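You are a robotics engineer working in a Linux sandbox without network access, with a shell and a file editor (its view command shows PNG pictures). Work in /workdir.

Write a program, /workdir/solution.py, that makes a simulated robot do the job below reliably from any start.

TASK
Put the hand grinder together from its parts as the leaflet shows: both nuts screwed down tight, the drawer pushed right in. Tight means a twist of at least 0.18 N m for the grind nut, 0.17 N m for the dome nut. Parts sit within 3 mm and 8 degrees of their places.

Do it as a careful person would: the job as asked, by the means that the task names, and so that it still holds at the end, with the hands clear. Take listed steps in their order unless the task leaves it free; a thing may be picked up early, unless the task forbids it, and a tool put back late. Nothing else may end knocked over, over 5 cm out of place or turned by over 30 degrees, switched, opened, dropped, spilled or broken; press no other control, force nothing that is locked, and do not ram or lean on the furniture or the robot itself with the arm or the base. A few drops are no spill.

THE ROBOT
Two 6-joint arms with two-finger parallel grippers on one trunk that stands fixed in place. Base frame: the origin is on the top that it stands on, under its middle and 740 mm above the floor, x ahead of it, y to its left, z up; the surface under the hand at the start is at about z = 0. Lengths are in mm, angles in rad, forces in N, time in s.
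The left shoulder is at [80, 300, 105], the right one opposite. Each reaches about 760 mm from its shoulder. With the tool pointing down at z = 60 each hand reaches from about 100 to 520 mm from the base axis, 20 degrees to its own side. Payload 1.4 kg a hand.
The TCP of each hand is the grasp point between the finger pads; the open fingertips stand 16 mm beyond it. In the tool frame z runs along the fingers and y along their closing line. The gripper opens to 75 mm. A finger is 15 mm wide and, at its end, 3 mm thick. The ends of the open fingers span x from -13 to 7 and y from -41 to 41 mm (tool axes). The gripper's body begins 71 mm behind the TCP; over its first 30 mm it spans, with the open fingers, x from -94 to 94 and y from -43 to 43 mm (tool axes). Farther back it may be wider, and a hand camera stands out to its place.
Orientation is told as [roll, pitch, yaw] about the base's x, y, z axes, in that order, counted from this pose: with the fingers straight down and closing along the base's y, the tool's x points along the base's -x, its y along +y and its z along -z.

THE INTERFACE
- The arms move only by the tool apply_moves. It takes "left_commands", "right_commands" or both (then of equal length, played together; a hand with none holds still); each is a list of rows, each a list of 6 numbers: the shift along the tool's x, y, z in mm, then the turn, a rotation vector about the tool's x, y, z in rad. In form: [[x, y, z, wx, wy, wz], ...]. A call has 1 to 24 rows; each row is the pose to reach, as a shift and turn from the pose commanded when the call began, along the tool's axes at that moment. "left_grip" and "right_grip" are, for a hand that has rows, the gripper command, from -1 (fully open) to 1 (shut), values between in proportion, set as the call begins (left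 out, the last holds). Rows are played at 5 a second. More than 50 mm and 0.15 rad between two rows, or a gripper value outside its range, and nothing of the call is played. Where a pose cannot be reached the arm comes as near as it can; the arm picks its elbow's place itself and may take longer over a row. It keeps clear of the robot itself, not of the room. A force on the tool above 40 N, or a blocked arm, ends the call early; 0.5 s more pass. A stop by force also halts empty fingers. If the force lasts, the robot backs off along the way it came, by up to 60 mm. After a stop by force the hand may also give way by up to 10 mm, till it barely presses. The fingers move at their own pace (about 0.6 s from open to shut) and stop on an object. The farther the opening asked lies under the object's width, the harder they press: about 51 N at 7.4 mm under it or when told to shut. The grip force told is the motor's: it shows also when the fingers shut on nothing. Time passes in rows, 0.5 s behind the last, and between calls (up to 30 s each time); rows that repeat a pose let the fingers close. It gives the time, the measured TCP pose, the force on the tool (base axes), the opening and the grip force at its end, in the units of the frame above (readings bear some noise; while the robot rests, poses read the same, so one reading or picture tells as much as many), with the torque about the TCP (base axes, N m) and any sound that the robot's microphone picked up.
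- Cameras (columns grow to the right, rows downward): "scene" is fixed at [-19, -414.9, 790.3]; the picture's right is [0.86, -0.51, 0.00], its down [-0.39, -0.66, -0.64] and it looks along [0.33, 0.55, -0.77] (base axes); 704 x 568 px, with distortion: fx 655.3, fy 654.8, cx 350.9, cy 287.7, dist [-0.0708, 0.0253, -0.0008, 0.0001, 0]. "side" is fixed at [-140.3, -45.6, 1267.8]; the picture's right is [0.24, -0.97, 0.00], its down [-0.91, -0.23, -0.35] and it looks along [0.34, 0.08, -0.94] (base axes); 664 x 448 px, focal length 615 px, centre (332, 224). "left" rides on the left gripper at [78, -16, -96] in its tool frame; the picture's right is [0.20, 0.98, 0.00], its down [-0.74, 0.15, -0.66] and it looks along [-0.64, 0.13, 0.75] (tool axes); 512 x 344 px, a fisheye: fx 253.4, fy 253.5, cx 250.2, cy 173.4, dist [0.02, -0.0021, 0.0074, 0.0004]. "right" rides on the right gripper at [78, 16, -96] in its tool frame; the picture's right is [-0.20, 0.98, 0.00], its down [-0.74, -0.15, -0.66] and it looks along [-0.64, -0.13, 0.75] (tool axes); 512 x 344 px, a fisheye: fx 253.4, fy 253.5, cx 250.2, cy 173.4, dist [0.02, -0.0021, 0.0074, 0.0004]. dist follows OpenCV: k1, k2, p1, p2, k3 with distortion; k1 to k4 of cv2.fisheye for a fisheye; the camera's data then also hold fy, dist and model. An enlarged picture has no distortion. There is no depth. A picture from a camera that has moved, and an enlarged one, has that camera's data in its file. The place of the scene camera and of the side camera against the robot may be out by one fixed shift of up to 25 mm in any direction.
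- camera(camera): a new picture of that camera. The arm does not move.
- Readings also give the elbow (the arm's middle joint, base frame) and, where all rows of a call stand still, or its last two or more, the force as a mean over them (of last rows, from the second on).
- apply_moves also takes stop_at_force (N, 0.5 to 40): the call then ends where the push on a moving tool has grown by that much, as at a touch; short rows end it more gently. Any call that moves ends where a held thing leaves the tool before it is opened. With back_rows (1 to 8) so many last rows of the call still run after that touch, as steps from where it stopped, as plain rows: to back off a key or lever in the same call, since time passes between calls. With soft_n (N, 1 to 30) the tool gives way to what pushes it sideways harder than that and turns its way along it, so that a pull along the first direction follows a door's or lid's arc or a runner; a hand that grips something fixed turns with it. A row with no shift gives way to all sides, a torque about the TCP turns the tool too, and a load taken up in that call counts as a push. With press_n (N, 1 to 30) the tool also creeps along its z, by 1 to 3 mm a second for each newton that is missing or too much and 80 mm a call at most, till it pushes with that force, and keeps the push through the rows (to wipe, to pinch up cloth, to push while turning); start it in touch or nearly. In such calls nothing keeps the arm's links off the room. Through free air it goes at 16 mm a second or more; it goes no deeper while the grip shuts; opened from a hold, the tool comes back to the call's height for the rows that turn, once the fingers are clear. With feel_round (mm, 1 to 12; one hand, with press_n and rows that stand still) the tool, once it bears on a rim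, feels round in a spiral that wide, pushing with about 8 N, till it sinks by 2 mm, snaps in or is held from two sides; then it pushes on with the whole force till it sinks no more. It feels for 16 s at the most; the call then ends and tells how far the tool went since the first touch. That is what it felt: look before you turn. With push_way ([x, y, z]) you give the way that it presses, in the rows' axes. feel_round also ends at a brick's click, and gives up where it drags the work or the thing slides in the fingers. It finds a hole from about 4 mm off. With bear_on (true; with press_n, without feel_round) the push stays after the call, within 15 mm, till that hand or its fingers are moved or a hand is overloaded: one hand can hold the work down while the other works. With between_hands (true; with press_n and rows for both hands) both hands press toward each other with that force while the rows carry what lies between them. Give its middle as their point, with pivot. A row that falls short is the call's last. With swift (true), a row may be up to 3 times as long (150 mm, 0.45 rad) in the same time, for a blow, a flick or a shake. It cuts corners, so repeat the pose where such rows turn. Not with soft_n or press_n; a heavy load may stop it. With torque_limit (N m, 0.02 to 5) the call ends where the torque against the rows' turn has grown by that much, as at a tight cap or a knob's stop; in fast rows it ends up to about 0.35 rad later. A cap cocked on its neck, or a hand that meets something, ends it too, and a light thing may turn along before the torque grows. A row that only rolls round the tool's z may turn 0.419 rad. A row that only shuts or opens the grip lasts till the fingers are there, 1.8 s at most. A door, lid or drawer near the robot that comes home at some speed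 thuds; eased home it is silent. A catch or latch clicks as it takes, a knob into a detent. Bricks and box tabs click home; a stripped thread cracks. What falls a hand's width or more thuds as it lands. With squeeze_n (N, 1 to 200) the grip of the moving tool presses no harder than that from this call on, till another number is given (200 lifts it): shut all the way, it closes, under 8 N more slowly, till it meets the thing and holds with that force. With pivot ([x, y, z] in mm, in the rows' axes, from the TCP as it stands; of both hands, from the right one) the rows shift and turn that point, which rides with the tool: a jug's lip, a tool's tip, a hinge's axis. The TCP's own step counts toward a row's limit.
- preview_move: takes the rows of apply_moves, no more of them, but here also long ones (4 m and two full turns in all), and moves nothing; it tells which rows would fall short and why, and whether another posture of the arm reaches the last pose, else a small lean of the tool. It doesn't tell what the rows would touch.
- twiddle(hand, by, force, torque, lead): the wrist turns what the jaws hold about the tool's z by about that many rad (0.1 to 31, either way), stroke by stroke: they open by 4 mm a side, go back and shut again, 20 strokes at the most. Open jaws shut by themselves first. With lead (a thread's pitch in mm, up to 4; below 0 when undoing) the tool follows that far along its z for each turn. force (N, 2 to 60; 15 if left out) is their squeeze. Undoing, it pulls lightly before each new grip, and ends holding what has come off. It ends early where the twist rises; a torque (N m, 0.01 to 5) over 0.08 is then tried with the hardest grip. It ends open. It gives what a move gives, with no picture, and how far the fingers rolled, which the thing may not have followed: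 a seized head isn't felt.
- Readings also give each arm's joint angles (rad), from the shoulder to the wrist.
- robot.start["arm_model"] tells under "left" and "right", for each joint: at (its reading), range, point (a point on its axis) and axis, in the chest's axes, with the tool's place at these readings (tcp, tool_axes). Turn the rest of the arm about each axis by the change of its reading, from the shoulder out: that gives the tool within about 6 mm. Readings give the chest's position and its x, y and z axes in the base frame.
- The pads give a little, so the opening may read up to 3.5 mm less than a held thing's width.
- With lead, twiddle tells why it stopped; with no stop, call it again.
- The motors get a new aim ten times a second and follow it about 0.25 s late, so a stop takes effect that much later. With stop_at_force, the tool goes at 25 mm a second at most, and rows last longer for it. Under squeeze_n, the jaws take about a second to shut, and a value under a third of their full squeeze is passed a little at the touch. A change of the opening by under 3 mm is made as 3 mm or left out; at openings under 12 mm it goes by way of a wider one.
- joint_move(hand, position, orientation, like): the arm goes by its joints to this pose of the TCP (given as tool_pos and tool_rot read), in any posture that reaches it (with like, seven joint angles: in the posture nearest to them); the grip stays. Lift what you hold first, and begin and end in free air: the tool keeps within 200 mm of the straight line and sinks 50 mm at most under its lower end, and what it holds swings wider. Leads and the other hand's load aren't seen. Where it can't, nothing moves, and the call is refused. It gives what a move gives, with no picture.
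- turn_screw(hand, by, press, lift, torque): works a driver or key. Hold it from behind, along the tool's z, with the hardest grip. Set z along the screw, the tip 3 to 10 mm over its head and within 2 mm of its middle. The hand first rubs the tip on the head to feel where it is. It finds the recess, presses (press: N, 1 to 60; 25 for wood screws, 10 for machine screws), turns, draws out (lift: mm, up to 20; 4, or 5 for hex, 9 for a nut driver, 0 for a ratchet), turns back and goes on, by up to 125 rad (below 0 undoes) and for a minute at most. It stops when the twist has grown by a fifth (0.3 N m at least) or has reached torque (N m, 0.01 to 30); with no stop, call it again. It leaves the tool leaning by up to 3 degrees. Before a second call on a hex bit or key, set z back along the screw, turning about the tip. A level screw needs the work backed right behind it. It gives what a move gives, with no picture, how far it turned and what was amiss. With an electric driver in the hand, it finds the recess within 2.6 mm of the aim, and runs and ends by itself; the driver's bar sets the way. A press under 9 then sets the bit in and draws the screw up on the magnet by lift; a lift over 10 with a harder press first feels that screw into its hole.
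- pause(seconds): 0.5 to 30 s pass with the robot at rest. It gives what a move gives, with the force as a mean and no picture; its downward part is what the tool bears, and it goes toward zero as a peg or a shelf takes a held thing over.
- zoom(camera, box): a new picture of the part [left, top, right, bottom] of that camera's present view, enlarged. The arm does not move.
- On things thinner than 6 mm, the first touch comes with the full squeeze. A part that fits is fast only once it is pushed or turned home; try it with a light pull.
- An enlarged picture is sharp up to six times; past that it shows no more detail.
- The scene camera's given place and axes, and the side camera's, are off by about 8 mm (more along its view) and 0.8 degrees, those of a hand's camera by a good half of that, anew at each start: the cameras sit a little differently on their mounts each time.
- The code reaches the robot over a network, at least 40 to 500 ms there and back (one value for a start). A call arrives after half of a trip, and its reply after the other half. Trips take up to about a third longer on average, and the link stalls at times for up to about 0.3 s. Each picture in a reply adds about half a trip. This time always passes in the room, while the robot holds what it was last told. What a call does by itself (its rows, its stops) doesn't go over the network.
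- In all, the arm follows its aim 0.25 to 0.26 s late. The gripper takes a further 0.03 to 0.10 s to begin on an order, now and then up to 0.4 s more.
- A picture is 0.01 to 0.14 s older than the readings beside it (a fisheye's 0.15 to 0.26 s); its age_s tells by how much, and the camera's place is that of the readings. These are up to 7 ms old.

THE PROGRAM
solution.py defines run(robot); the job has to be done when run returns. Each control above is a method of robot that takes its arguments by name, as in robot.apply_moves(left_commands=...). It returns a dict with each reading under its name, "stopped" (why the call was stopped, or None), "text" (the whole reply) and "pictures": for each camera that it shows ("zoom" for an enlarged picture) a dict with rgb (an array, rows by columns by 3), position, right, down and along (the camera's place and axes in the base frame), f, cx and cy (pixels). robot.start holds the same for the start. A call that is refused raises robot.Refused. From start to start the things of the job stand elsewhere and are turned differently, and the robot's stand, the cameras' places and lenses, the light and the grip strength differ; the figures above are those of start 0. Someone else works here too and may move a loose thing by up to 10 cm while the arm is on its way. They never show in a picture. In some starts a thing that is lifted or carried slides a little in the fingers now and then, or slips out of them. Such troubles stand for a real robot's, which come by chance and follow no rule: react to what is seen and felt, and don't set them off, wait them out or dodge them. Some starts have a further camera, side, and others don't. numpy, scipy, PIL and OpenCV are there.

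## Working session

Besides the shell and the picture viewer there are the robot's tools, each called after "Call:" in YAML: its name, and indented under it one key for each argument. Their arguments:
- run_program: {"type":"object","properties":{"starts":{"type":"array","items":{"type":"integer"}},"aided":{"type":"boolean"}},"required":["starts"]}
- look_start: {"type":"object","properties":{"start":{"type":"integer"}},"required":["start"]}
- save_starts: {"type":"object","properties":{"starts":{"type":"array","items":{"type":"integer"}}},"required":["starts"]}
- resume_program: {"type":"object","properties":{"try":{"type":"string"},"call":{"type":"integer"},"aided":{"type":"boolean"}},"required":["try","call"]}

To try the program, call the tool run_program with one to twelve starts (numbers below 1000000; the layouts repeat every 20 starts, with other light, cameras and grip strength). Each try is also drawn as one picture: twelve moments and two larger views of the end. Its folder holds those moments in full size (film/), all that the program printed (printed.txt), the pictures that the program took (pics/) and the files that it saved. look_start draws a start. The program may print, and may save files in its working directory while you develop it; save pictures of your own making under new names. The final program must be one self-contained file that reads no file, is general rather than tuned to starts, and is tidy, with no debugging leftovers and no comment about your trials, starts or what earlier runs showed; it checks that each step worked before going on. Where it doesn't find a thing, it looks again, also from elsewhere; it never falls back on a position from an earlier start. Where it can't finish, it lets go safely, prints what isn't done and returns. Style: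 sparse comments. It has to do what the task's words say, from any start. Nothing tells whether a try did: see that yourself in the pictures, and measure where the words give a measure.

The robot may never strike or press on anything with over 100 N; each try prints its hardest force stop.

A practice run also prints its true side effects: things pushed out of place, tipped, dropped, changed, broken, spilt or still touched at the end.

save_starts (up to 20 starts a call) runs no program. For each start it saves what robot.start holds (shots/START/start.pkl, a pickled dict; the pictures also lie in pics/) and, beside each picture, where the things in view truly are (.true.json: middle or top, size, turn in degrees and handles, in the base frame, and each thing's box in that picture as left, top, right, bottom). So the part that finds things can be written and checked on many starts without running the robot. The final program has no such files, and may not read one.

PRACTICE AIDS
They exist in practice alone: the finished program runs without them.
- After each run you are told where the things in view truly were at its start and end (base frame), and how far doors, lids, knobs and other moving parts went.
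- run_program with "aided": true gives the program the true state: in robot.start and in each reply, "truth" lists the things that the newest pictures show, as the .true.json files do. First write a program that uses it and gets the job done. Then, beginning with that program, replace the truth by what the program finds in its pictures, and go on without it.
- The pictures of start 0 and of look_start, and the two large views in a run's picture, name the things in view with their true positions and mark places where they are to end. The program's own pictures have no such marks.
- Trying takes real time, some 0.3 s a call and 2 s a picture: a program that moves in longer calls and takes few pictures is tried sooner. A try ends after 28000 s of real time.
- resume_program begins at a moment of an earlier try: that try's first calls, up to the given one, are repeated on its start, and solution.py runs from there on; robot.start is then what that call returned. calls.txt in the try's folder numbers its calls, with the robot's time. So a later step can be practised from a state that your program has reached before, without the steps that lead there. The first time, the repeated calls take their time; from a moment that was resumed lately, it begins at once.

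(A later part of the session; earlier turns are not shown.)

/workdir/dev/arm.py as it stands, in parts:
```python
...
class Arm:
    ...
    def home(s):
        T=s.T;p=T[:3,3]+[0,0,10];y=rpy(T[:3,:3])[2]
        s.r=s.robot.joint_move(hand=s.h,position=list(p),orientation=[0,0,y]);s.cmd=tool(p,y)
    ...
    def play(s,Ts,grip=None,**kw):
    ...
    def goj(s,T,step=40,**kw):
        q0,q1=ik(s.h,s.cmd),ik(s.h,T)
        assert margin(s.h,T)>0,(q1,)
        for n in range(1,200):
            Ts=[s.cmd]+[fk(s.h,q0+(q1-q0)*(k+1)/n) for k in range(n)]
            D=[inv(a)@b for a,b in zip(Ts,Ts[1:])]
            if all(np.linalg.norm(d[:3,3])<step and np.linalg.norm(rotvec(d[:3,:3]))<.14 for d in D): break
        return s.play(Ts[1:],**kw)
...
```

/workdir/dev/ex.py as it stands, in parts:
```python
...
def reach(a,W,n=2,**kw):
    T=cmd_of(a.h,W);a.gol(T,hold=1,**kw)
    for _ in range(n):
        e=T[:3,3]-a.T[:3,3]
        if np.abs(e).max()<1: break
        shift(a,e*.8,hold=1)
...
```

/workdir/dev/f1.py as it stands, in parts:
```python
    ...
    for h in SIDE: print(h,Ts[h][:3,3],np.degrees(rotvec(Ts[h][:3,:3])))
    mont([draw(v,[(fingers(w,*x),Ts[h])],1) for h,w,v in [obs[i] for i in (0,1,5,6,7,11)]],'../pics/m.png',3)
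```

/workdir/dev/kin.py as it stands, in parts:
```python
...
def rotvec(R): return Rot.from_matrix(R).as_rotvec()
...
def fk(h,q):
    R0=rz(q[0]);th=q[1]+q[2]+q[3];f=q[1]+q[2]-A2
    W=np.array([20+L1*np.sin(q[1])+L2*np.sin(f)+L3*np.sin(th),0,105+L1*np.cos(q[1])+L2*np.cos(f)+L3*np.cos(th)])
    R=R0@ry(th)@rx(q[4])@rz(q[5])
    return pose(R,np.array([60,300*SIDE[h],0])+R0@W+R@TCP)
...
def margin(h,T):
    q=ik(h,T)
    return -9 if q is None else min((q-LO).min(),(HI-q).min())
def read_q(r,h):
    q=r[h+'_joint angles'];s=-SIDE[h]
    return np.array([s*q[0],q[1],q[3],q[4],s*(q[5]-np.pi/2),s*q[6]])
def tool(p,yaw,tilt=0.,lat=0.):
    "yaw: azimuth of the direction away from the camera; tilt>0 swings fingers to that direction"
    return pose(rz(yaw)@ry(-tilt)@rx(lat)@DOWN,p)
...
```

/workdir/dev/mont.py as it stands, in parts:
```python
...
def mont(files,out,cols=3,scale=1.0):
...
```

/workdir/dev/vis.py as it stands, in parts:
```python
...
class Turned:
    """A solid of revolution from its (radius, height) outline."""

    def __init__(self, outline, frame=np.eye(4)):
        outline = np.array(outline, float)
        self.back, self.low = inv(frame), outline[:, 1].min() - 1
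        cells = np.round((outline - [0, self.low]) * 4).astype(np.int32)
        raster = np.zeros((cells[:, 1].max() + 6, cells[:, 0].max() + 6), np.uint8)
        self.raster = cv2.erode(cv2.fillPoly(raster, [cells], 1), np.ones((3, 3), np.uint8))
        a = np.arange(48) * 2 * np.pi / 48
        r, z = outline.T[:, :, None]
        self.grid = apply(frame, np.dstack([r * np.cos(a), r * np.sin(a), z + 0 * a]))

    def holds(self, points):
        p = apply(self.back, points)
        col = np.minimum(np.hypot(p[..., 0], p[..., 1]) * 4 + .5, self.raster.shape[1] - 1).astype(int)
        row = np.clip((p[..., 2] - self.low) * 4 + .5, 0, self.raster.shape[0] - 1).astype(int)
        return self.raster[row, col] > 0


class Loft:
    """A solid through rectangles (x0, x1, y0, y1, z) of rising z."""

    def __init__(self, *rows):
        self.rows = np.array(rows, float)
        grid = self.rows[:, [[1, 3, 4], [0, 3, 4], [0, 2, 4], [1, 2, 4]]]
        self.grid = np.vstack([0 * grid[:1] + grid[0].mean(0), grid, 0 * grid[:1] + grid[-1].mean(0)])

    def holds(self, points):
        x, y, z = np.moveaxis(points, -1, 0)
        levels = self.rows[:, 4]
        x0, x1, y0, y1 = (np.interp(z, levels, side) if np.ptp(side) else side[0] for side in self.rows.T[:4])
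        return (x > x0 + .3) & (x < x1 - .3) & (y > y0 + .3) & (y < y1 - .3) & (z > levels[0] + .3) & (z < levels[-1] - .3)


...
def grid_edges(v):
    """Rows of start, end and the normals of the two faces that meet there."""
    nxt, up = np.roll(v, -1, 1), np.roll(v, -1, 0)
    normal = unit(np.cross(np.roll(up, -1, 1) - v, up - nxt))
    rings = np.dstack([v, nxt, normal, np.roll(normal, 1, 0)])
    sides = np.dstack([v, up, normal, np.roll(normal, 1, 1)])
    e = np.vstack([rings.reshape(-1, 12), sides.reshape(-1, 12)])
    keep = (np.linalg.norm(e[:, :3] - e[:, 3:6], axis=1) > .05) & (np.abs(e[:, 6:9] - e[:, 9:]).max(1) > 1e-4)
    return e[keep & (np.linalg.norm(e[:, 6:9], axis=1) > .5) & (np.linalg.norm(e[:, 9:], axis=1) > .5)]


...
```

View /workdir/pics/m.png

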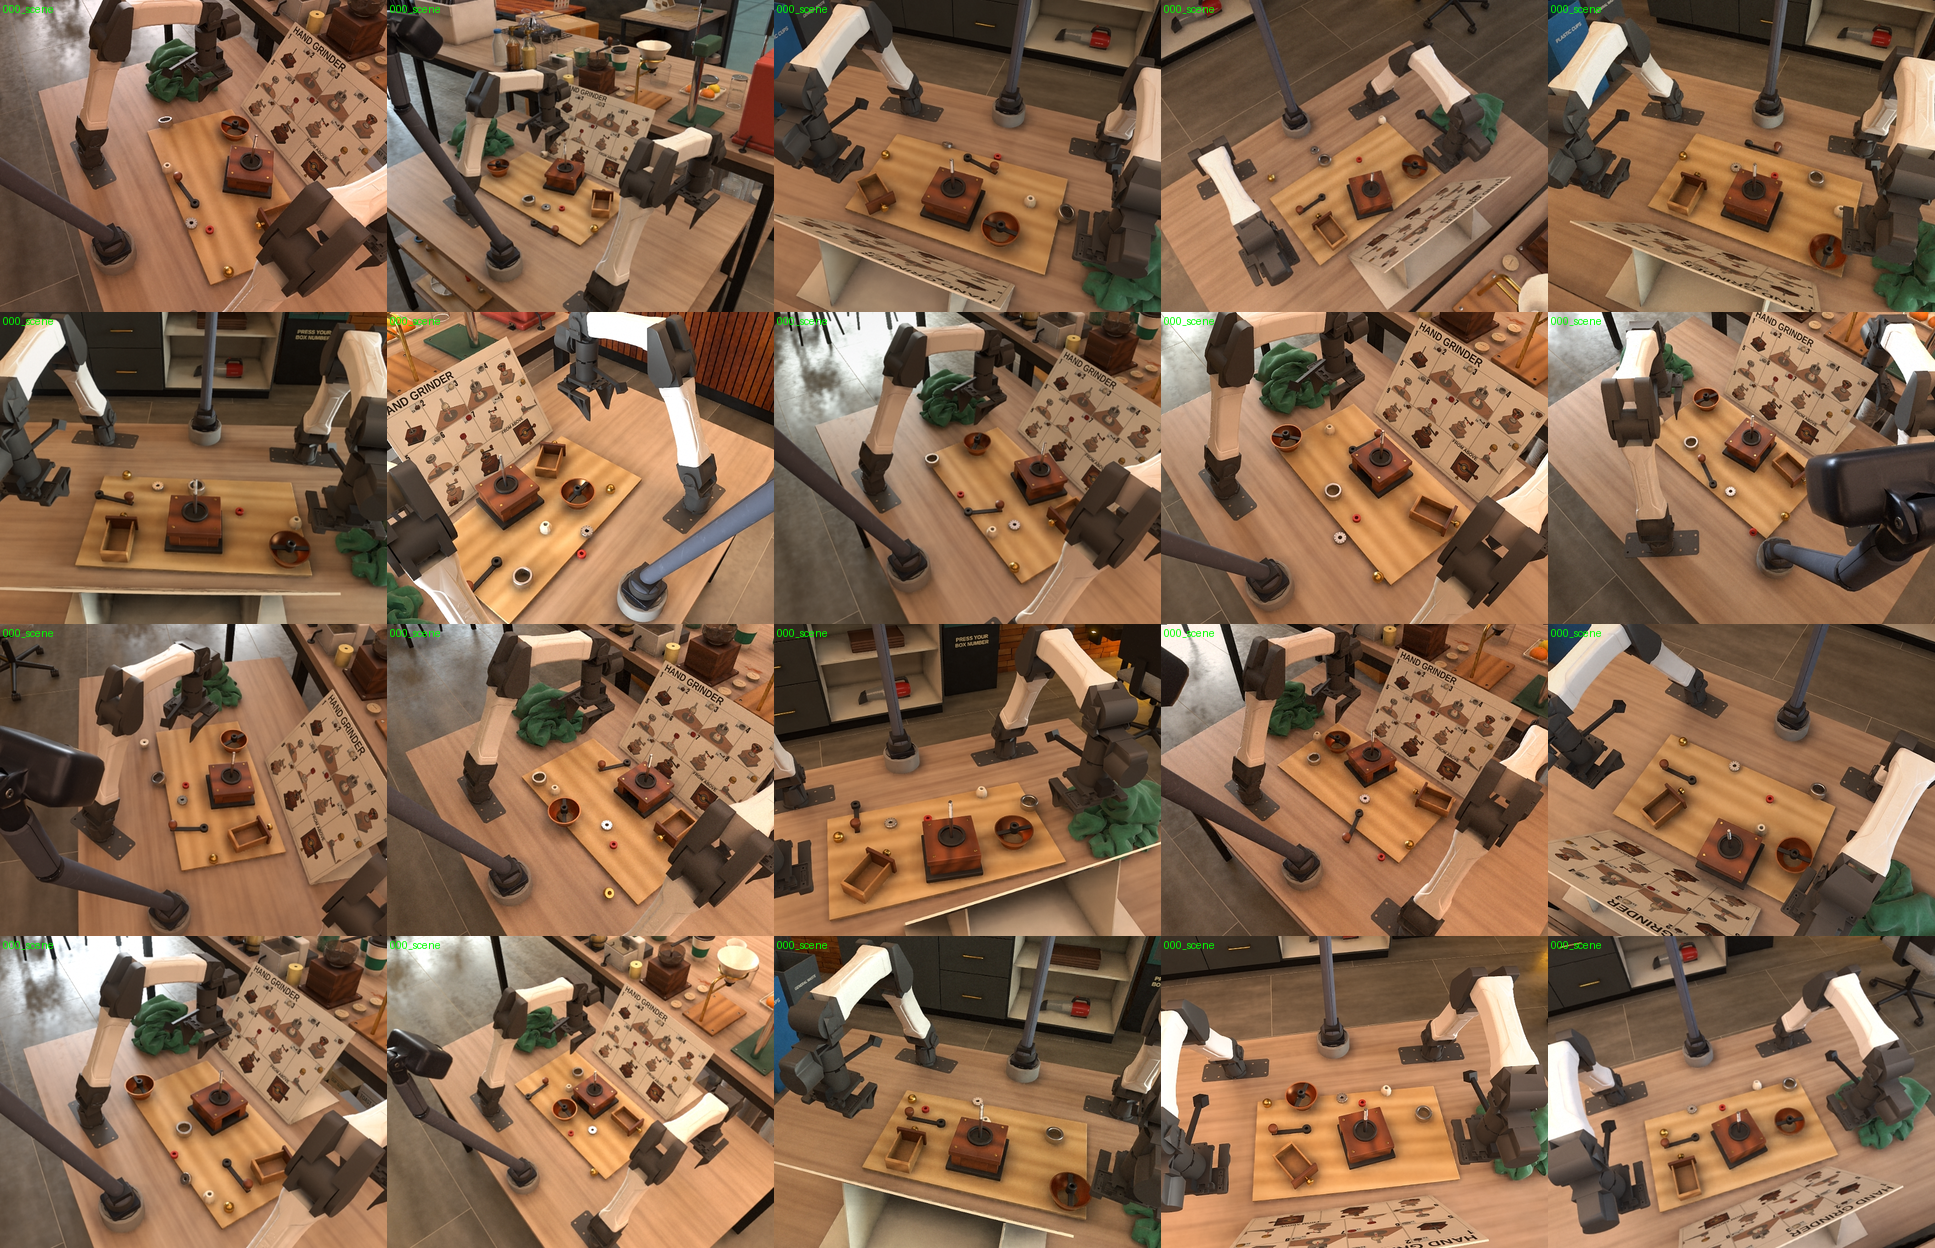

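```bash
cd /workdir; cat > solution.py <<'E'
import sys; sys.path.insert(0,'/workdir/dev')
from aid import *
import time
def run(robot):
    a=Arm(robot,'left');a.home();log=[];t0=time.time()
    print(list(a.r), a.r.get('pictures',{}).keys())
    a.goj(tool([330,150,190],-.5,.5));print(list(a.r), a.r.get('pictures',{}).keys())
    q0=ik('left',a.cmd)
    for d in np.r_[np.arange(0,.05,.004),np.arange(.05,-.05,-.004),np.arange(-.05,.001,.004)]:
        q=q0+d*np.array([1,1,-1,1,1,1]);a.play([fk('left',q)]);log.append((q,ik('left',a.T),read_q(a.r,'left'),a.r['t'],a.r['left_ft_force']))
    for k in range(4):
        a.play([a.cmd]*3);log.append((q,ik('left',a.T),read_q(a.r,'left'),a.r['t'],a.r['left_ft_force']))
    print('real',time.time()-t0)
    rng=np.random.default_rng(0);big=[]
    for k in range(40):
        T=tool([rng.uniform(270,430),rng.uniform(60,300),rng.uniform(200,260)],rng.uniform(-1.2,.2),rng.uniform(.4,.8))
        if margin('left',T)<.08: continue
        q1=ik('left',a.cmd);a.goj(T);r1=ik('left',a.T);a.play([T]*2);big.append((q1,ik('left',T),r1,ik('left',a.T)))
    pickle.dump((log,big),open('hyst.pkl','wb'))
    rows=[]
    for T in [tool([260,300,z],0,.6) for z in (200,150,100,60)]+[tool([150,60,100],-1.2,.3),tool([60,20,100],-1.5,.3),tool([300,100,100],-.5,.3),tool([390,-270,150],-1,.9)]:
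        D=inv(a.cmd)@T;rows.append([float(x) for x in list(D[:3,3])+list(rotvec(D[:3,:3]))])
    r=robot.preview_move(left_commands=rows);print(list(r));print(r['text'])
    r=robot.zoom(camera='scene',box=[100,100,300,300]);P=r['pictures']['zoom'];print({k:(v.shape if k=='rgb' else v) for k,v in P.items()})
E
python3 - <<'E'
import pickle,json,glob,numpy as np
for i in range(20):
    th={}
    for f in glob.glob(f'/workdir/shots/{i}/pics/*.true.json'):
        for o in json.load(open(f))['things']: th[o['name']]=o
    b,l,B=th['grinder parts board'],th['grinder leaflet'],th['hand grinder body']
    y=np.radians(b['yaw']);R=np.array([[np.cos(y),np.sin(y)],[-np.sin(y),np.cos(y)]])
    rel=lambda o:(R@(np.array(o['centre'][:2])-b['centre'][:2])).round()
    print(i,b['centre'][:2],b['yaw'],'leaf',rel(l),l['yaw']-b['yaw'],l['size'],'body',rel(B),B['yaw'],[n for n in th if n not in ('hand grinder body','cone burr','ring burr','copper hopper','lock ring','hand grinder crank','hand grinder drawer','grind nut','dome nut','grinder parts board','grinder leaflet','green staff t-shirt')])
E
```

```text
0 [333.0, 42.0] -101.0 leaf [-58. 290.] 6.0 [420.0, 193.0, 265.0] body [16. 66.] 139.0 []
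1 [320.0, 169.0] -85.0 leaf [ -2. 269.] 0.0 [420.0, 193.0, 265.0] body [12. 69.] 24.0 ['label roll']
2 [330.0, -40.0] -91.0 leaf [ 18. 272.] -1.0 [420.0, 193.0, 265.0] body [ 0. 38.] -91.0 ['label roll']
3 [323.0, 50.0] -84.0 leaf [-36. 270.] -3.0 [420.0, 193.0, 265.0] body [-2. 62.] 163.0 ['coffee filter bag']
4 [300.0, 40.0] -97.0 leaf [  7. 273.] 1.0 [420.0, 193.0, 265.0] body [-1. 38.] -97.0 []
5 [346.0, 17.0] -85.0 leaf [ 23. 276.] 2.0 [420.0, 193.0, 265.0] body [-1. 38.] -85.0 []
6 [318.0, -3.0] -83.0 leaf [ 45. 270.] 1.0 [420.0, 193.0, 265.0] body [-27.  77.] 87.0 ['label printer cover', 'coffee filter bag']
7 [353.0, 52.0] -96.0 leaf [  2. 281.] -1.0 [420.0, 193.0, 265.0] body [30. 85.] -108.0 []
8 [357.0, 70.0] -94.0 leaf [ 19. 267.] 1.0 [420.0, 193.0, 265.0] body [ 0. 38.] -94.0 []
9 [333.0, 93.0] -136.0 leaf [  8. 258.] 1.0 [420.0, 193.0, 265.0] body [25. 42.] -38.0 ['coffee filter bag', 'coffee dripper']
10 [376.0, 154.0] -130.0 leaf [141. 271.] -2.0 [420.0, 193.0, 265.0] body [30. 40.] 135.0 []
11 [341.0, 43.0] -88.0 leaf [ 40. 272.] -2.0 [420.0, 193.0, 265.0] body [26. 97.] -87.0 ['label roll']
12 [326.0, 12.0] -94.0 leaf [-99. 271.] 3.0 [420.0, 193.0, 265.0] body [-12.  55.] 170.0 ['label roll']
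13 [326.0, 78.0] -91.0 leaf [ 62. 265.] -2.0 [420.0, 193.0, 265.0] body [-21.  57.] -15.0 ['label roll', 'coffee filter bag']
14 [327.0, -12.0] -84.0 leaf [ 22. 272.] 0.0 [420.0, 193.0, 265.0] body [-71. 100.] -83.0 ['label printer cover']
15 [315.0, 77.0] -94.0 leaf [-117.  292.] -2.0 [420.0, 193.0, 265.0] body [-40.  40.] -1.0 []
16 [332.0, 89.0] -88.0 leaf [ 23. 280.] -4.0 [420.0, 193.0, 265.0] body [ 0. 38.] -88.0 ['label roll']
17 [325.0, -11.0] -82.0 leaf [ 35. 273.] 0.0 [420.0, 193.0, 265.0] body [-1. 38.] -82.0 ['label roll', 'coffee filter bag', 'label printer cover']
18 [328.0, 24.0] -90.0 leaf [ 37. 270.] 1.0 [420.0, 193.0, 265.0] body [-33.  16.] 9.0 ['coffee filter bag']
19 [345.0, 7.0] -94.0 leaf [ -4. 272.] 4.0 [420.0, 193.0, 265.0] body [ 2. 17.] -175.0 []
```

Call:
run_program:
  starts: [5]

```text
start 5: the program ran to its end; ended at 163 s after 137 calls; force stops 0; side effects: none; picture: runs/029_start5/film.png
truly, at the start (base frame, mm): hand grinder body middle [384.0, 21.0, 93.0], turned -85.0 degrees; cone burr middle [331.0, 252.0, 21.0], turned -78.0 degrees; ring burr middle [249.0, 7.0, 20.0], turned 43.0 degrees; copper hopper middle [424.0, 227.0, 36.0], turned -85.0 degrees; lock ring middle [311.0, 120.0, 15.0], turned 36.0 degrees; hand grinder crank middle [313.0, -190.0, 28.0], turned 81.0 degrees; hand grinder drawer middle [431.0, -141.0, 31.0], turned -85.0 degrees; grind nut middle [255.0, -92.0, 15.0], turned -85.0 degrees; dome nut middle [228.0, -182.0, 20.0], turned 118.0 degrees; green staff t-shirt middle [349.0, 478.0, 40.0], its own corners (two of the hem, then the upper outer ends) [[426.0, 378.0, 2.0], [228.0, 478.0, 2.0], [236.0, 462.0, 19.0], [401.0, 486.0, 1.0]], the middle of its top edge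 [270.0, 524.0, 11.0], 14% lying open; grinder parts board middle [346.0, 17.0, 5.0], turned -85.0 degrees; grinder leaflet middle [623.0, 18.0, 133.0], turned -83.0 degrees
truly, at the end (base frame, mm): hand grinder body middle [384.0, 21.0, 93.0], turned -85.0 degrees; cone burr middle [331.0, 252.0, 21.0], turned -78.0 degrees; ring burr middle [249.0, 7.0, 20.0], turned 43.0 degrees; copper hopper middle [424.0, 227.0, 36.0], turned -85.0 degrees; lock ring middle [311.0, 120.0, 15.0], turned 36.0 degrees; hand grinder crank middle [313.0, -190.0, 28.0], turned 81.0 degrees; hand grinder drawer middle [431.0, -141.0, 31.0], turned -85.0 degrees; grind nut middle [255.0, -92.0, 15.0], turned -85.0 degrees; dome nut middle [228.0, -182.0, 20.0], turned 118.0 degrees; grinder parts board middle [346.0, 17.0, 5.0], turned -85.0 degrees; grinder leaflet middle [623.0, 18.0, 133.0], turned -83.0 degrees
truly, parts that move: label printer cover turns from 0 (shut) to 100 (open) degrees: -0 at the start, -0 to -0 on the way, -0 at the end
['stopped', 'text', 't', 'left_tool_pos', 'left_tool_rot', 'left_ft_force', 'left_wrist_torque', 'left_width', 'left_grip_force', 'left_joint angles', 'left_elbow', 'right_tool_pos', 'right_tool_rot', 'right_ft_force', 'right_wrist_torque', 'right_width', 'right_grip_force', 'right_joint angles', 'right_elbow', 'chest position', 'chest axes', 'pictures'] dict_keys([])
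['stopped', 'text', 't', 'left_tool_pos', 'left_tool_rot', 'left_ft_force', 'left_wrist_torque', 'left_width', 'left_grip_force', 'left_joint angles', 'left_elbow', 'right_tool_pos', 'right_tool_rot', 'right_ft_force', 'right_wrist_torque', 'right_width', 'right_grip_force', 'right_joint angles', 'right_elbow', "left joints allow a turn about the tool's z of", 'chest position', 'chest axes', 'pictures'] dict_keys([])
real 35.942880630493164
['stopped', 'text', 'left hand would fall short', 'pictures']
left hand would fall short: row 3, 4, 5, 6, 7, 8 (row 3: the arm would meet the robot's body; short by 4.0 mm and 0.0 rad; no clear posture reaches the last pose from here; it does with the tool turned by [-0.227, -0.14, 0.0] rad about the base axes)
{'position': array([869.6,  84.3, 658.7]), 'right': array([-0.125,  0.992,  0.   ]), 'down': array([ 0.659,  0.083, -0.747]), 'along': array([-0.742, -0.094, -0.664]), 'f': 1801.5, 'cx': 780.5, 'cy': 534.5, 'age_s': 0.112, 'rgb': (570, 704, 3)}
```

```bash
cd /workdir/dev; cat > h1.py <<'E'
import pickle,numpy as np,matplotlib
matplotlib.use('Agg');import matplotlib.pyplot as plt
log,big=pickle.load(open('../runs/029_start5/hyst.pkl','rb'))
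C=np.array([l[0] for l in log]);R=np.array([l[1] for l in log])
f,ax=plt.subplots(2,6,figsize=(15,5.5))
for j in range(6):
    ax[0,j].plot((C[:,j]-C[0,j])*1e3,(R[:,j]-C[:,j])*1e3,'.-');ax[0,j].grid()
    d=np.array([b[1][j]-b[0][j] for b in big]);ax[1,j].plot(d,[(b[2][j]-b[1][j])*1e3 for b in big],'.');ax[1,j].plot(d,[(b[3][j]-b[1][j])*1e3 for b in big],'+');ax[1,j].grid()
plt.tight_layout();plt.savefig('../pics/m.png',dpi=80)
print([l[3] for l in log[:5]])
E
python3 h1.py
```

```text
Traceback (most recent call last):
  File "/workdir/dev/h1.py", line 1, in <module>
    import pickle,numpy as np,matplotlib
ModuleNotFoundError: No module named 'matplotlib'
```

```bash
cd /workdir/dev; cat > plot.py <<'E'
import numpy as np,cv2
COL=[(200,0,0),(0,130,0),(0,0,220),(200,120,0),(150,0,150),(0,150,150)]
def panel(series,title='',line=False,w=260,h=220):
    im=np.full((h,w,3),255,np.uint8);X=np.concatenate([np.asarray(s[0],float) for s in series]);Y=np.concatenate([np.asarray(s[1],float) for s in series])
    x0,x1,y0,y1=X.min(),X.max()+1e-9,Y.min(),Y.max()+1e-9
    px=lambda x,y:(int(40+(x-x0)/(x1-x0)*(w-48)),int(h-18-(y-y0)/(y1-y0)*(h-36)))
    if y0<0<y1: cv2.line(im,px(x0,0),px(x1,0),(190,190,190))
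    if x0<0<x1: cv2.line(im,px(0,y0),px(0,y1),(190,190,190))
    for k,(xs,ys) in enumerate(series):
        P=[px(x,y) for x,y in zip(xs,ys)]
        for p in P: cv2.circle(im,p,2,COL[k%6],-1)
        if line: cv2.polylines(im,[np.array(P)],False,COL[k%6])
    for t,p in((f'{y1:.3g}',(1,22)),(f'{y0:.3g}',(1,h-20)),(f'{x0:.3g}',(36,h-4)),(f'{x1:.3g}',(w-44,h-4)),(title,(70,12))): cv2.putText(im,t,p,0,.38,(0,0,0),1,cv2.LINE_AA)
    return im
E
cat > h1.py <<'E'
import pickle,numpy as np
from plot import *;from mont import mont
log,big=pickle.load(open('../runs/029_start5/hyst.pkl','rb'))
C=np.array([l[0] for l in log]);R=np.array([l[1] for l in log])
ims=[panel([((C[:,j]-C[0,j])*1e3,(R[:,j]-C[:,j])*1e3)],f'j{j}',True) for j in range(6)]
for j in range(6):
    d=np.array([b[1][j]-b[0][j] for b in big]);ims.append(panel([(d,[(b[k][j]-b[1][j])*1e3 for b in big]) for k in(2,3)]))
mont(ims,'../pics/m.png',6)
print([l[3] for l in log[:5]])
E
python3 h1.py
```

```text
[3.6, 4.5, 5.5, 6.4, 7.3]
```

View /workdir/pics/m.png

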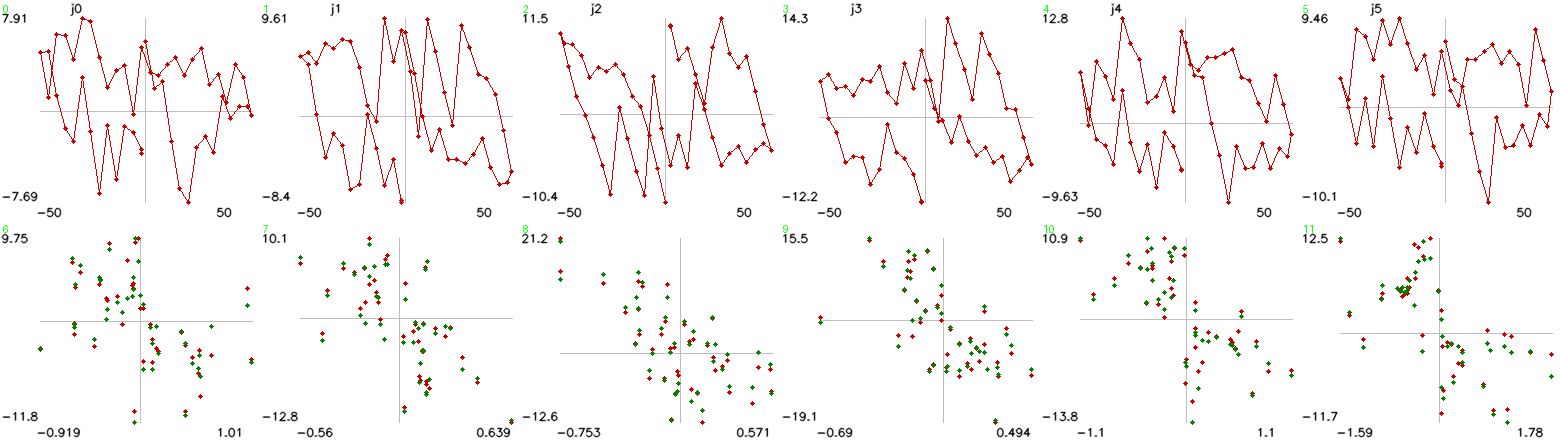

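```bash
cd /workdir/dev; cat > h1.py <<'E'
import pickle,numpy as np
from plot import *;from mont import mont
log,big=pickle.load(open('../runs/029_start5/hyst.pkl','rb'))
C=np.array([l[0] for l in log]);R=np.array([l[1] for l in log]);Q=np.array([l[2] for l in log]);n=np.arange(len(C))
ims=[panel([(n,(X[:,j]-C[0,j])*1e3) for X in (C,R,Q)],f'j{j}',True,500,300) for j in range(6)]
mont(ims,'../pics/m.png',3)
E
python3 h1.py
```

```text
(no output)
```

View /workdir/pics/m.png

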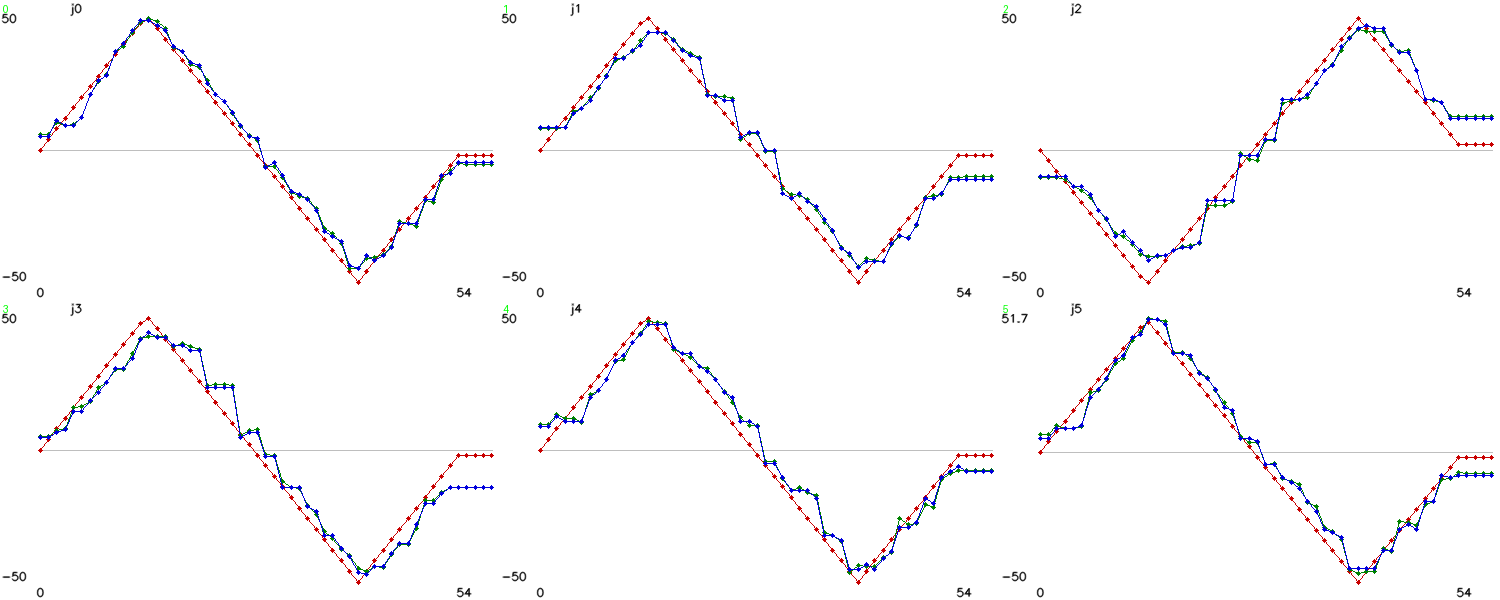

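```bash
cd /workdir/dev; cat > h1.py <<'E'
import pickle,numpy as np
from plot import *;from mont import mont;from kin import *
log,big=pickle.load(open('../runs/029_start5/hyst.pkl','rb'))
T0=fk('left',log[0][0])
def v(q,T0=T0): T=fk('left',q);return np.r_[T[:3,3]-T0[:3,3],rotvec(T[:3,:3]@T0[:3,:3].T)*1e3]
C=np.array([v(l[0]) for l in log]);R=np.array([v(l[1]) for l in log]);n=np.arange(len(C))
ims=[panel([(n,X[:,j]) for X in (C,R)],'x y z rx ry rz'.split()[j],True,400,260) for j in range(3)]
for j in range(3):
    d=np.array([-v(b[0],fk('left',b[1]))[j] for b in big]);ims.append(panel([(d,[v(b[k],fk('left',b[1]))[j] for b in big]) for k in(2,3)],w=400,h=260))
mont(ims,'../pics/m.png',3)
E
python3 h1.py
```

```text
(no output)
```

View /workdir/pics/m.png

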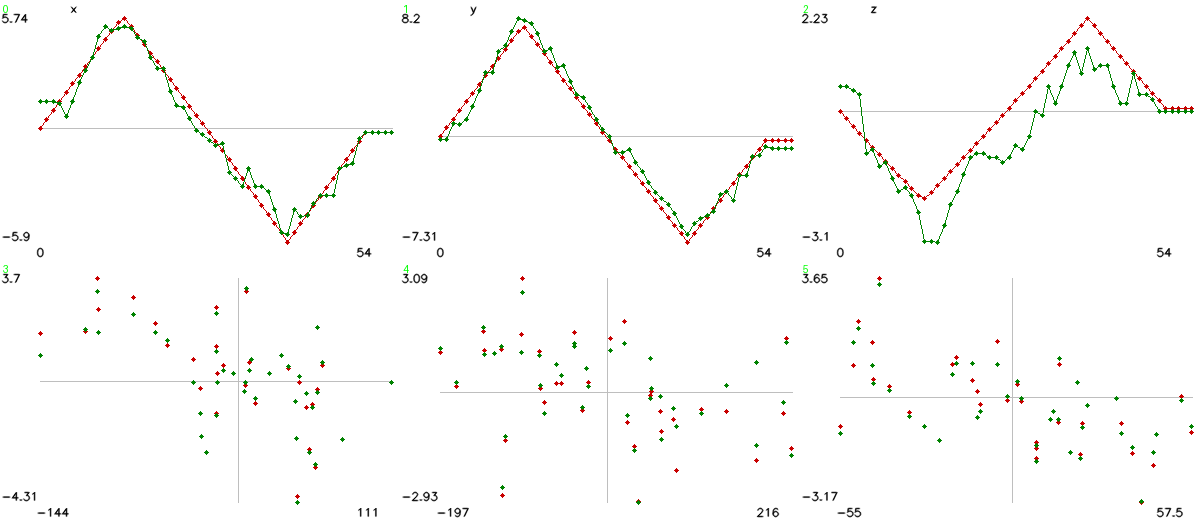

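```bash
mkdir -p /workdir/src; cd /workdir/src
cat > core.py <<'E'
import itertools
import cv2
import numpy as np
from scipy.spatial.transform import Rotation

# ---------------------------------------------------------------- geometry

X, Y, Z = np.eye(3)
SAME = np.eye(4)
DOWN = np.diag([-1., 1, -1, 1])


def norm(v):
    return np.linalg.norm(v, axis=-1)


def unit(v):
    return v / (norm(v)[..., None] + 1e-12)


def wrap(angle, period=2 * np.pi):
    return (angle + period / 2) % period - period / 2


def shift(v):
    v = np.asarray(v, float)
    T = np.tile(SAME, v.shape[:-1] + (1, 1))
    T[..., :3, 3] = v
    return T


def spin(axis, angle):
    angle = np.asarray(angle, float)[..., None, None]
    K = np.zeros((4, 4))
    K[:3, :3] = np.cross(np.eye(3), axis)
    return SAME + np.sin(angle) * K + (1 - np.cos(angle)) * (K @ K)


def inv(T):
    back = np.tile(SAME, T.shape[:-2] + (1, 1))
    back[..., :3, :3] = np.swapaxes(T[..., :3, :3], -1, -2)
    back[..., :3, 3:] = -back[..., :3, :3] @ T[..., :3, 3:]
    return back


def apply(T, points):
    """Points through one pose, or an (n, 3) array of them through a stack of poses."""
    origin = T[:3, 3] if T.ndim == 2 else T[..., None, :3, 3]
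    return np.asarray(points, float) @ np.swapaxes(T[..., :3, :3], -1, -2) + origin


def nudge(T, centre, step):
    """Move T by step[:3] and turn it about centre by the rotation vector step[3:]."""
    return shift(centre + step[:3]) @ spin(unit(step[3:]), norm(step[3:])) @ shift(-centre) @ T


def step_between(A, B, point=np.zeros(3)):
    """The nudge that takes A to B, about a point given in their own frame."""
    return np.r_[apply(B, point) - apply(A, point), Rotation.from_matrix(B[:3, :3] @ A[:3, :3].T).as_rotvec()]


def heading(v):
    return np.arctan2(v[..., 1], v[..., 0])


def slant(v):
    return np.arccos(np.clip(v[..., 2], -1, 1))


def pointing(yaw, tilt):
    """A tool whose fingers lean by tilt towards yaw, the camera trailing."""
    return spin(Z, yaw) @ spin(Y, -np.asarray(tilt)) @ DOWN


# ---------------------------------------------------------------- kinematics

SIDES = {"left": 1, "right": -1}
LOWEST = np.array([-2.5, -1.535, .035, -1.535, -1.535, -2.059])
HIGHEST = np.array([2.5, 2.059, 3.054, 1.535, 1.535, 2.059])
AXES = (Z, Y, Y, Y, X, Z)
LINKS = np.array([(20, 0, 105), (0, 0, 264), (-60, 0, 245), (0, 0, 74.06), (0, 0, 0), (44, 0, 166.3)])


def arm_base(hand):
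    return np.array([60., 300 * SIDES[hand], 0])


def link_frames(hand, q):
    """The frames at the base, shoulder, elbow, wrist joints and tool."""
    frames = [shift(arm_base(hand) + 0 * q[..., :3])]
    for i, (axis, link) in enumerate(zip(AXES, LINKS)):
        frames.append(frames[-1] @ spin(axis, q[..., i]) @ shift(link))
    return frames


def solve_joints(hand, T):
    """Joint angles for tool poses; nan where out of reach."""
    wrist = T[..., :3, 3] - T[..., :3, :3] @ LINKS[5] - arm_base(hand)
    swing = heading(wrist)
    M = spin(Z, -swing) @ T
    pitch = np.arctan2(M[..., 0, 2], M[..., 2, 2]) % (2 * np.pi)
    out = norm(wrist[..., :2]) - LINKS[0, 0] - LINKS[3, 2] * np.sin(pitch)
    high = wrist[..., 2] - LINKS[0, 2] - LINKS[3, 2] * np.cos(pitch)
    upper, fore = norm(LINKS[1:3])
    cosine = (out**2 + high**2 - upper**2 - fore**2) / (2 * upper * fore)
    bend = np.arccos(np.where(np.abs(cosine) < .985, cosine, np.nan))
    shoulder = np.arctan2(out, high) - np.arctan2(fore * np.sin(bend), upper + fore * np.cos(bend))
    elbow = bend + np.arctan2(-LINKS[2, 0], LINKS[2, 2])
    lean, roll = np.arcsin(np.clip(-M[..., 1, 2], -1, 1)), np.arctan2(M[..., 1, 0], M[..., 1, 1])
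    return np.stack([swing, shoulder, elbow, pitch - shoulder - elbow, lean, roll], -1)


def joint_room(q):
    return np.nan_to_num(np.minimum(q - LOWEST, HIGHEST - q).min(-1), nan=-9)


def read_tool(reply, hand):
    roll, pitch, yaw = reply[hand + "_tool_rot"]
    return shift(reply[hand + "_tool_pos"]) @ spin(Z, yaw) @ spin(Y, pitch) @ spin(X, roll) @ DOWN
E
cat > shapes.py <<'E'
from core import *

# ---------------------------------------------------------------- shapes


class Turned:
    """A solid of revolution from its (radius, height) outline."""

    def __init__(self, outline, frame=SAME):
        self.outline = outline = np.array(outline, float)
        self.frame, self.back, self.low = frame, inv(frame), outline[:, 1].min() - 1
        cells = np.round((outline - [0, self.low]) * 4).astype(np.int32)
        raster = np.zeros((cells[:, 1].max() + 6, cells[:, 0].max() + 6), np.uint8)
        self.raster = cv2.erode(cv2.fillPoly(raster, [cells], 1), np.ones((3, 3), np.uint8))
        around = np.arange(48) * 2 * np.pi / 48
        r, z = outline.T[:, :, None]
        self.grid = apply(frame, np.dstack([r * np.cos(around), r * np.sin(around), z + 0 * around]))
        self.hull = frame @ shift(Z * (z.max() + z.min()) / 2), np.array([0, 0, np.ptp(z) / 2, r.max()])

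    def moved(self, T):
        return Turned(self.outline, T @ self.frame)

    def holds(self, points):
        p = apply(self.back, points)
        col = np.minimum(norm(p[..., :2]) * 4 + .5, self.raster.shape[1] - 1).astype(int)
        row = np.clip((p[..., 2] - self.low) * 4 + .5, 0, self.raster.shape[0] - 1).astype(int)
        return self.raster[row, col] > 0


class Loft:
    """A solid through rectangles (x0, x1, y0, y1, z) of rising z."""

    def __init__(self, rows, frame=SAME):
        self.rows, self.frame, self.back = np.array(rows, float), frame, inv(frame)
        grid = self.rows[:, [[1, 3, 4], [0, 3, 4], [0, 2, 4], [1, 2, 4]]]
        self.grid = apply(frame, np.vstack([0 * grid[:1] + grid[0].mean(0), grid, 0 * grid[:1] + grid[-1].mean(0)]))
        low, high = grid.min((0, 1)), grid.max((0, 1))
        self.hull = frame @ shift((low + high) / 2), np.r_[(high - low) / 2, 0]

    def moved(self, T):
        return Loft(self.rows, T @ self.frame)

    def holds(self, points):
        x, y, z = np.moveaxis(apply(self.back, points), -1, 0)
        levels = self.rows[:, 4]
        x0, x1, y0, y1 = (np.interp(z, levels, side) if np.ptp(side) else side[0] for side in self.rows.T[:4])
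        return (x > x0 + .3) & (x < x1 - .3) & (y > y0 + .3) & (y < y1 - .3) & (z > levels[0] + .3) & (z < levels[-1] - .3)


def block(x0, x1, y0, y1, z0, z1, frame=SAME):
    return Loft([(x0, x1, y0, y1, z0), (x0, x1, y0, y1, z1)], frame)


def tube(bore, radius, z0, z1, inner=.8, outer=.8):
    return Turned([(bore + inner, z0), (radius - outer, z0), (radius, z0 + outer), (radius, z1 - outer),
                   (radius - outer, z1), (bore + inner, z1), (bore, z1 - inner), (bore, z0 + inner)])


def grid_edges(v):
    """Rows of start, end and the normals of the two faces that meet there."""
    beside, above = np.roll(v, -1, 1), np.roll(v, -1, 0)
    normal = unit(np.cross(np.roll(above, -1, 1) - v, above - beside))
    rings = np.dstack([v, beside, normal, np.roll(normal, 1, 0)])
    sides = np.dstack([v, above, normal, np.roll(normal, 1, 1)])
    e = np.vstack([rings.reshape(-1, 12), sides.reshape(-1, 12)])
    bent = np.abs(e[:, 6:9] - e[:, 9:]).max(1) > 1e-4
    return e[bent & (norm(e[:, :3] - e[:, 3:6]) > .05) & (norm(e[:, 6:9]) > .5) & (norm(e[:, 9:]) > .5)]


class Shape:
    def __init__(self, pieces):
        self.pieces = pieces
        edges = np.vstack([grid_edges(piece.grid) for piece in pieces])
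        count = np.ceil(norm(edges[:, 3:6] - edges[:, :3]) / 5).astype(int)
        index = np.concatenate([np.arange(n) for n in count])[:, None]
        edges = np.repeat(edges, count, 0)
        self.span = (edges[:, 3:6] - edges[:, :3]) / np.repeat(count, count)[:, None]
        self.start = edges[:, :3] + index * self.span
        self.faces = edges[:, 6:].reshape(-1, 2, 3)
        self.sharp = self.faces.prod(1).sum(1) < .8
        self.middle = (self.start.min(0) + self.start.max(0)) / 2
        self.radius = norm(self.start - self.middle).max()

    def hides(self, points, eye):
        """Which points are screened from the eye; all in the shape's frame."""
        hidden = np.zeros(len(points), bool)
        ray = unit(eye - points)
        for piece in self.pieces:
            frame, size = piece.hull
            half = size[:3] + [size[3], size[3], 0]
            p, d = (points - frame[:3, 3]) @ frame[:3, :3], ray @ frame[:3, :3] + 1e-9
            ends = np.sort([(-half - p) / d, (half - p) / d], 0)
            near, far = np.maximum(ends[0].max(1), .6), np.minimum(ends[1].min(1), norm(eye - points))
            i = np.flatnonzero((near < far) & ~hidden)
            depth = near[i, None] + (far - near)[i, None] * np.linspace(.01, .99, 20)
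            hidden[i] = piece.holds(points[i, None] + ray[i, None] * depth[..., None]).any(1)
        return hidden


SHAFT_TOP = 166
BODY = [
    block(-63, 63, -56, 63, 3, 14), block(-52, -30.3, -52, 52, 13.9, 50.1), block(30.3, 52, -52, 52, 13.9, 50.1),
    block(-52, 52, 42, 52, 13.9, 50.1), block(-56.7, 56.7, -52, 56.7, 50, 63.5),
    Turned([(22.5, 63.4), (29, 63.4), (29, 70.5), (27.8, 71.7), (23.7, 71.7), (22.5, 70.5)]),
    Turned([(0, 60), (3.9, 60), (3.9, SHAFT_TOP - 1), (2.9, SHAFT_TOP), (0, SHAFT_TOP)]),
    *(Turned([(0, 62.5), (3, 62.5), (3, 64.1), (0, 64.6)], shift((x, y, 0))) for x in (-44, 44) for y in (-42.3, 42.3))]
PIECES = {
    "body": BODY,
    "cone burr": [Turned([(5.27, 0), (14.8, 0), (15, 10.2), (9.27, 22), (5.27, 22), (4.27, 21), (4.27, 1)])],
    "ring burr": [tube(15.2, 22, 0, 20, 1.2, 1.2)],
    "hopper": [
        Turned([(23.7, 0), (28.3, 0), (28.3, 12.1), (32.1, 15.5), (43.6, 37.8), (43.6, 38.2), (40.5, 38.2), (23.7, 15.5)]),
        block(-40, 40, -4.83, 4.83, 32.45, 36.65), tube(5.3, 10, 30.6, 52, .7, .9)],
    "grind nut": [tube(4.27, 15, 0, 10, .85, .85)],
    "lock ring": [tube(4.33, 10, 0, 10)],
    "crank": [
        tube(4.07, 11.4, 0, 11.8, .6), block(9, 91.5, -5.8, 5.8, .57, 3.3),
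        Turned([(0, 3), (5, 3), (6.8, 12), (11.56, 21.7), (11.9, 28.5), (10.8, 32.1), (5, 35.5), (0, 36)], shift(X * 84))],
    "dome nut": [Turned([
        (5, 0), (11.3, 0), (12.1, .8), (12.1, 12.3),
        *((11.46 * np.cos(a), 11.7 + 8.3 * np.sin(a)) for a in np.linspace(0, np.pi / 2, 8)), (0, 13), (4.2, 13), (4.2, .8)])],
    "drawer": [
        block(-29.1, -25.6, 0, 88.4, 0, 32.9), block(25.6, 29.1, 0, 88.4, 0, 32.9), block(-29.1, 29.1, 84.9, 88.4, 0, 32.9),
        block(-29.1, 29.1, 0, 88.4, 0, 4), block(-36, 36, -7.2, 0, 0, 40.3),
        Turned([(0, 0), (4, 0), (4, 11.8), (8.7, 12.9), (8.7, 19.9), (7.7, 21), (0, 21)], shift((0, -7.2, 21.5)) @ spin(X, np.pi / 2))],
    "board": [block(-250, 250, -140, 140, 0, 10)],
    "leaflet": [block(-210, 210, 0, 3, 0, 297, spin(X, -.47))],
}
# a finger's cross-sections: x0, x1, inner and outer face beyond the opening, z
FINGER = np.array([(-62, 7.8, 3.2, 28, -63), (-59.8, 7.6, 3.2, 22.7, -47.3), (-28, 7.3, .8, 7.45, -10.6), (-4.6, 7, 0, 2.8, 16)])


def finger_pieces(width, sections=FINGER):
    return [Loft([(x0, x1, *sorted(side * (width / 2 + np.array(faces))), z) for x0, x1, *faces, z in sections]) for side in (-1, 1)]


def hand_balls(hand, width):
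    """Rows of x, y, z, radius that cover the hand, the fingers first."""
    balls = []
    for z, count in ((14.6, 2), (6, 3), (-10, 3), (-29, 3), (-47, 3), (-60, 3)):
        x0, x1, inner, outer = (np.interp(z, FINGER[:, 4], column) for column in FINGER.T[:4])
        r = (outer - inner) / 2
        balls += [(x, side * (width / 2 + inner + r), z, r) for x in np.linspace(x0 + r, x1 - r, count) for side in (-1, 1)]
    balls += [(x, y, -88, 19) for x in (-77, -52, -27, -2) for y in (-42, -14, 14, 42)]
    balls += [(x, -.2 * x * SIDES[hand], -100, r) for x, r in ((25, 16), (50, 16), (80, 26))]
    return np.array(balls + [(-44, 0, -130, 42), (-44, 0, -166, 42)])


def hull_distance(points, frame, size):
    """Signed distance to a box or upright cylinder: half sizes and radius."""
    d = np.abs((points - frame[:3, 3]) @ frame[:3, :3]) - size[:3]
    flat = norm(np.maximum(d[..., :2], 0)) + np.minimum(d[..., :2].max(-1), 0) - size[3]
    return np.hypot(np.maximum(flat, 0), np.maximum(d[..., 2], 0)) + np.minimum(np.maximum(flat, d[..., 2]), 0)


def rod_distance(points, a, b):
    along = (b - a)[..., None, :]
    p = points - a[..., None, :]
    return norm(p - along * np.clip((p * along).sum(-1) / (along**2).sum(-1), 0, 1)[..., None])
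E
cd ../dev; cat > k1.py <<'E'
import sys;sys.path.insert(0,'../src')
from shapes import *
import kin
np.set_printoptions(precision=2,suppress=True,linewidth=160)
q=np.array([-.3,.4,1.3,1.1,.3,-.5]);T=link_frames('left',q)[-1];print(np.abs(T-kin.fk('left',q)).max(),solve_joints('left',T),solve_joints('left',np.array([T,T]))[1])
for p in([250,270,250],[280,270,240],[260,300,230]):
  for yaw in(-.6,-.9,-1.1):
    for t in(.1,.2,.3,.4):
        T=shift(p)@pointing(yaw,t);q=solve_joints('left',T)
        if joint_room(q)>.05: print(p,yaw,t,q,apply(T,[78,-16,-96]),T[:3,:3]@[-.64,.13,.75]);break
E
python3 k1.py; ls ../runs/008_start5/pics | head -3
```

```text
5.684341886080802e-14 [-0.3  0.4  1.3  1.1  0.3 -0.5] [-0.3  0.4  1.3  1.1  0.3 -0.5]
[280, 270, 240] -0.6 0.4 [-0.08 -0.26  1.57  1.47  0.19  0.48] [180.82 318.47 298.05] [ 0.8  -0.39 -0.44]
000_left.json
000_left.png
000_right.json
```

```bash
cd /workdir/dev; cat > k1.py <<'E'
import sys;sys.path.insert(0,'../src')
from shapes import *
np.set_printoptions(precision=2,suppress=True,linewidth=160)
rng=np.random.default_rng(0)
M=np.eye(4);M[:3,:3]=np.array([[.2,.98,0],[-.74,.15,-.66],[-.64,.13,.75]]).T;M[:3,3]=[78,-16,-96]
G=np.array([(x,y,10) for x in range(140,520,60) for y in range(-250,420,60)],float);shaft=np.array([(x,y,z) for x in(340,440) for y in(-40,160) for z in (10,210)],float)
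q=rng.uniform([-.9,-.9,.8,.7,-1.2,-1.9],[.5,.5,2,1.45,1.2,1.9],(200000,6));F=link_frames('left',q);B=hand_balls('left',75)
ok=(F[-1][:,2,3]>190)&(F[-1][:,0,3]<330)&(F[-1][:,1,3]>215);q=q[ok];F=[f[ok] for f in F];P=apply(F[-1],B[:,:3])
own=np.minimum(rod_distance(P[:,:-2],F[1][:,:3,3],F[2][:,:3,3]),rod_distance(P[:,:-2],F[0][:,:3,3],F[1][:,:3,3]))-45-B[:-2,3]
ok=((P[...,1]-B[:,3]).min(1)>190)&((P[...,2]-B[:,3]).min(1)>175)&(own.min(1)>15);q=q[ok];C=F[-1][ok]@M
def vis(pts):
    c=apply(inv(C),pts);t=np.arctan2(norm(c[...,:2]),c[...,2]);uv=unit(c[...,:2])*t[...,None]*253
    return (np.abs(uv[...,0])<245)&(np.abs(uv[...,1])<165),uv
v,uv=vis(G);s,us=vis(shaft);score=v.mean(1)+s.mean(1)+C[:,2,3]/2000
for i in np.argsort(-score)[:8]: print(q[i],v[i].mean().round(2),s[i].mean(),C[i,:3,3],C[i,:3,2],link_frames('left',q[i])[-1][:3,3],us[i].mean(0))
E
python3 k1.py
```

```text
[ 0.45 -0.39  1.32  1.44  1.07 -1.33] 1.0 1.0 [177.96 223.15 533.53] [ 0.75 -0.01 -0.65] [272.34 218.47 452.13] [110.24 -52.58]
[ 0.44 -0.34  1.33  1.44  1.04 -1.31] 1.0 1.0 [197.49 229.65 524.93] [ 0.72 -0.01 -0.69] [288.14 225.74 439.35] [107.9 -61.6]
[ 0.38 -0.43  1.43  1.27  0.89 -1.89] 0.98 1.0 [237.93 237.14 547.71] [ 0.54 -0.03 -0.84] [306.61 230.76 443.79] [ 94.14 -35.01]
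[ 0.43 -0.55  1.49  1.42  0.78 -1.76] 0.99 1.0 [208.91 222.79 520.25] [ 0.49  0.12 -0.86] [272.11 235.67 413.5 ] [ 89.71 -80.86]
[ 0.49 -0.65  1.55  1.45  0.78 -1.81] 0.99 1.0 [190.47 220.68 515.49] [ 0.48  0.13 -0.86] [251.86 235.1  407.88] [ 85.75 -83.97]
[-0.67 -0.54  1.22  1.43 -0.6   1.83] 0.96 1.0 [188.55 377.59 541.73] [ 0.58 -0.61 -0.53] [263.62 303.49 475.18] [-75.4   28.95]
[ 0.34 -0.39  1.58  1.24  0.85 -1.64] 0.99 1.0 [255.67 228.39 489.91] [ 0.52  0.02 -0.85] [322.36 228.52 384.52] [ 89.77 -73.35]
[ 0.43 -0.34  1.41  1.21  1.04 -1.81] 0.95 1.0 [251.43 256.46 549.76] [ 0.59 -0.11 -0.79] [327.02 240.54 451.84] [106.89 -20.81]
```

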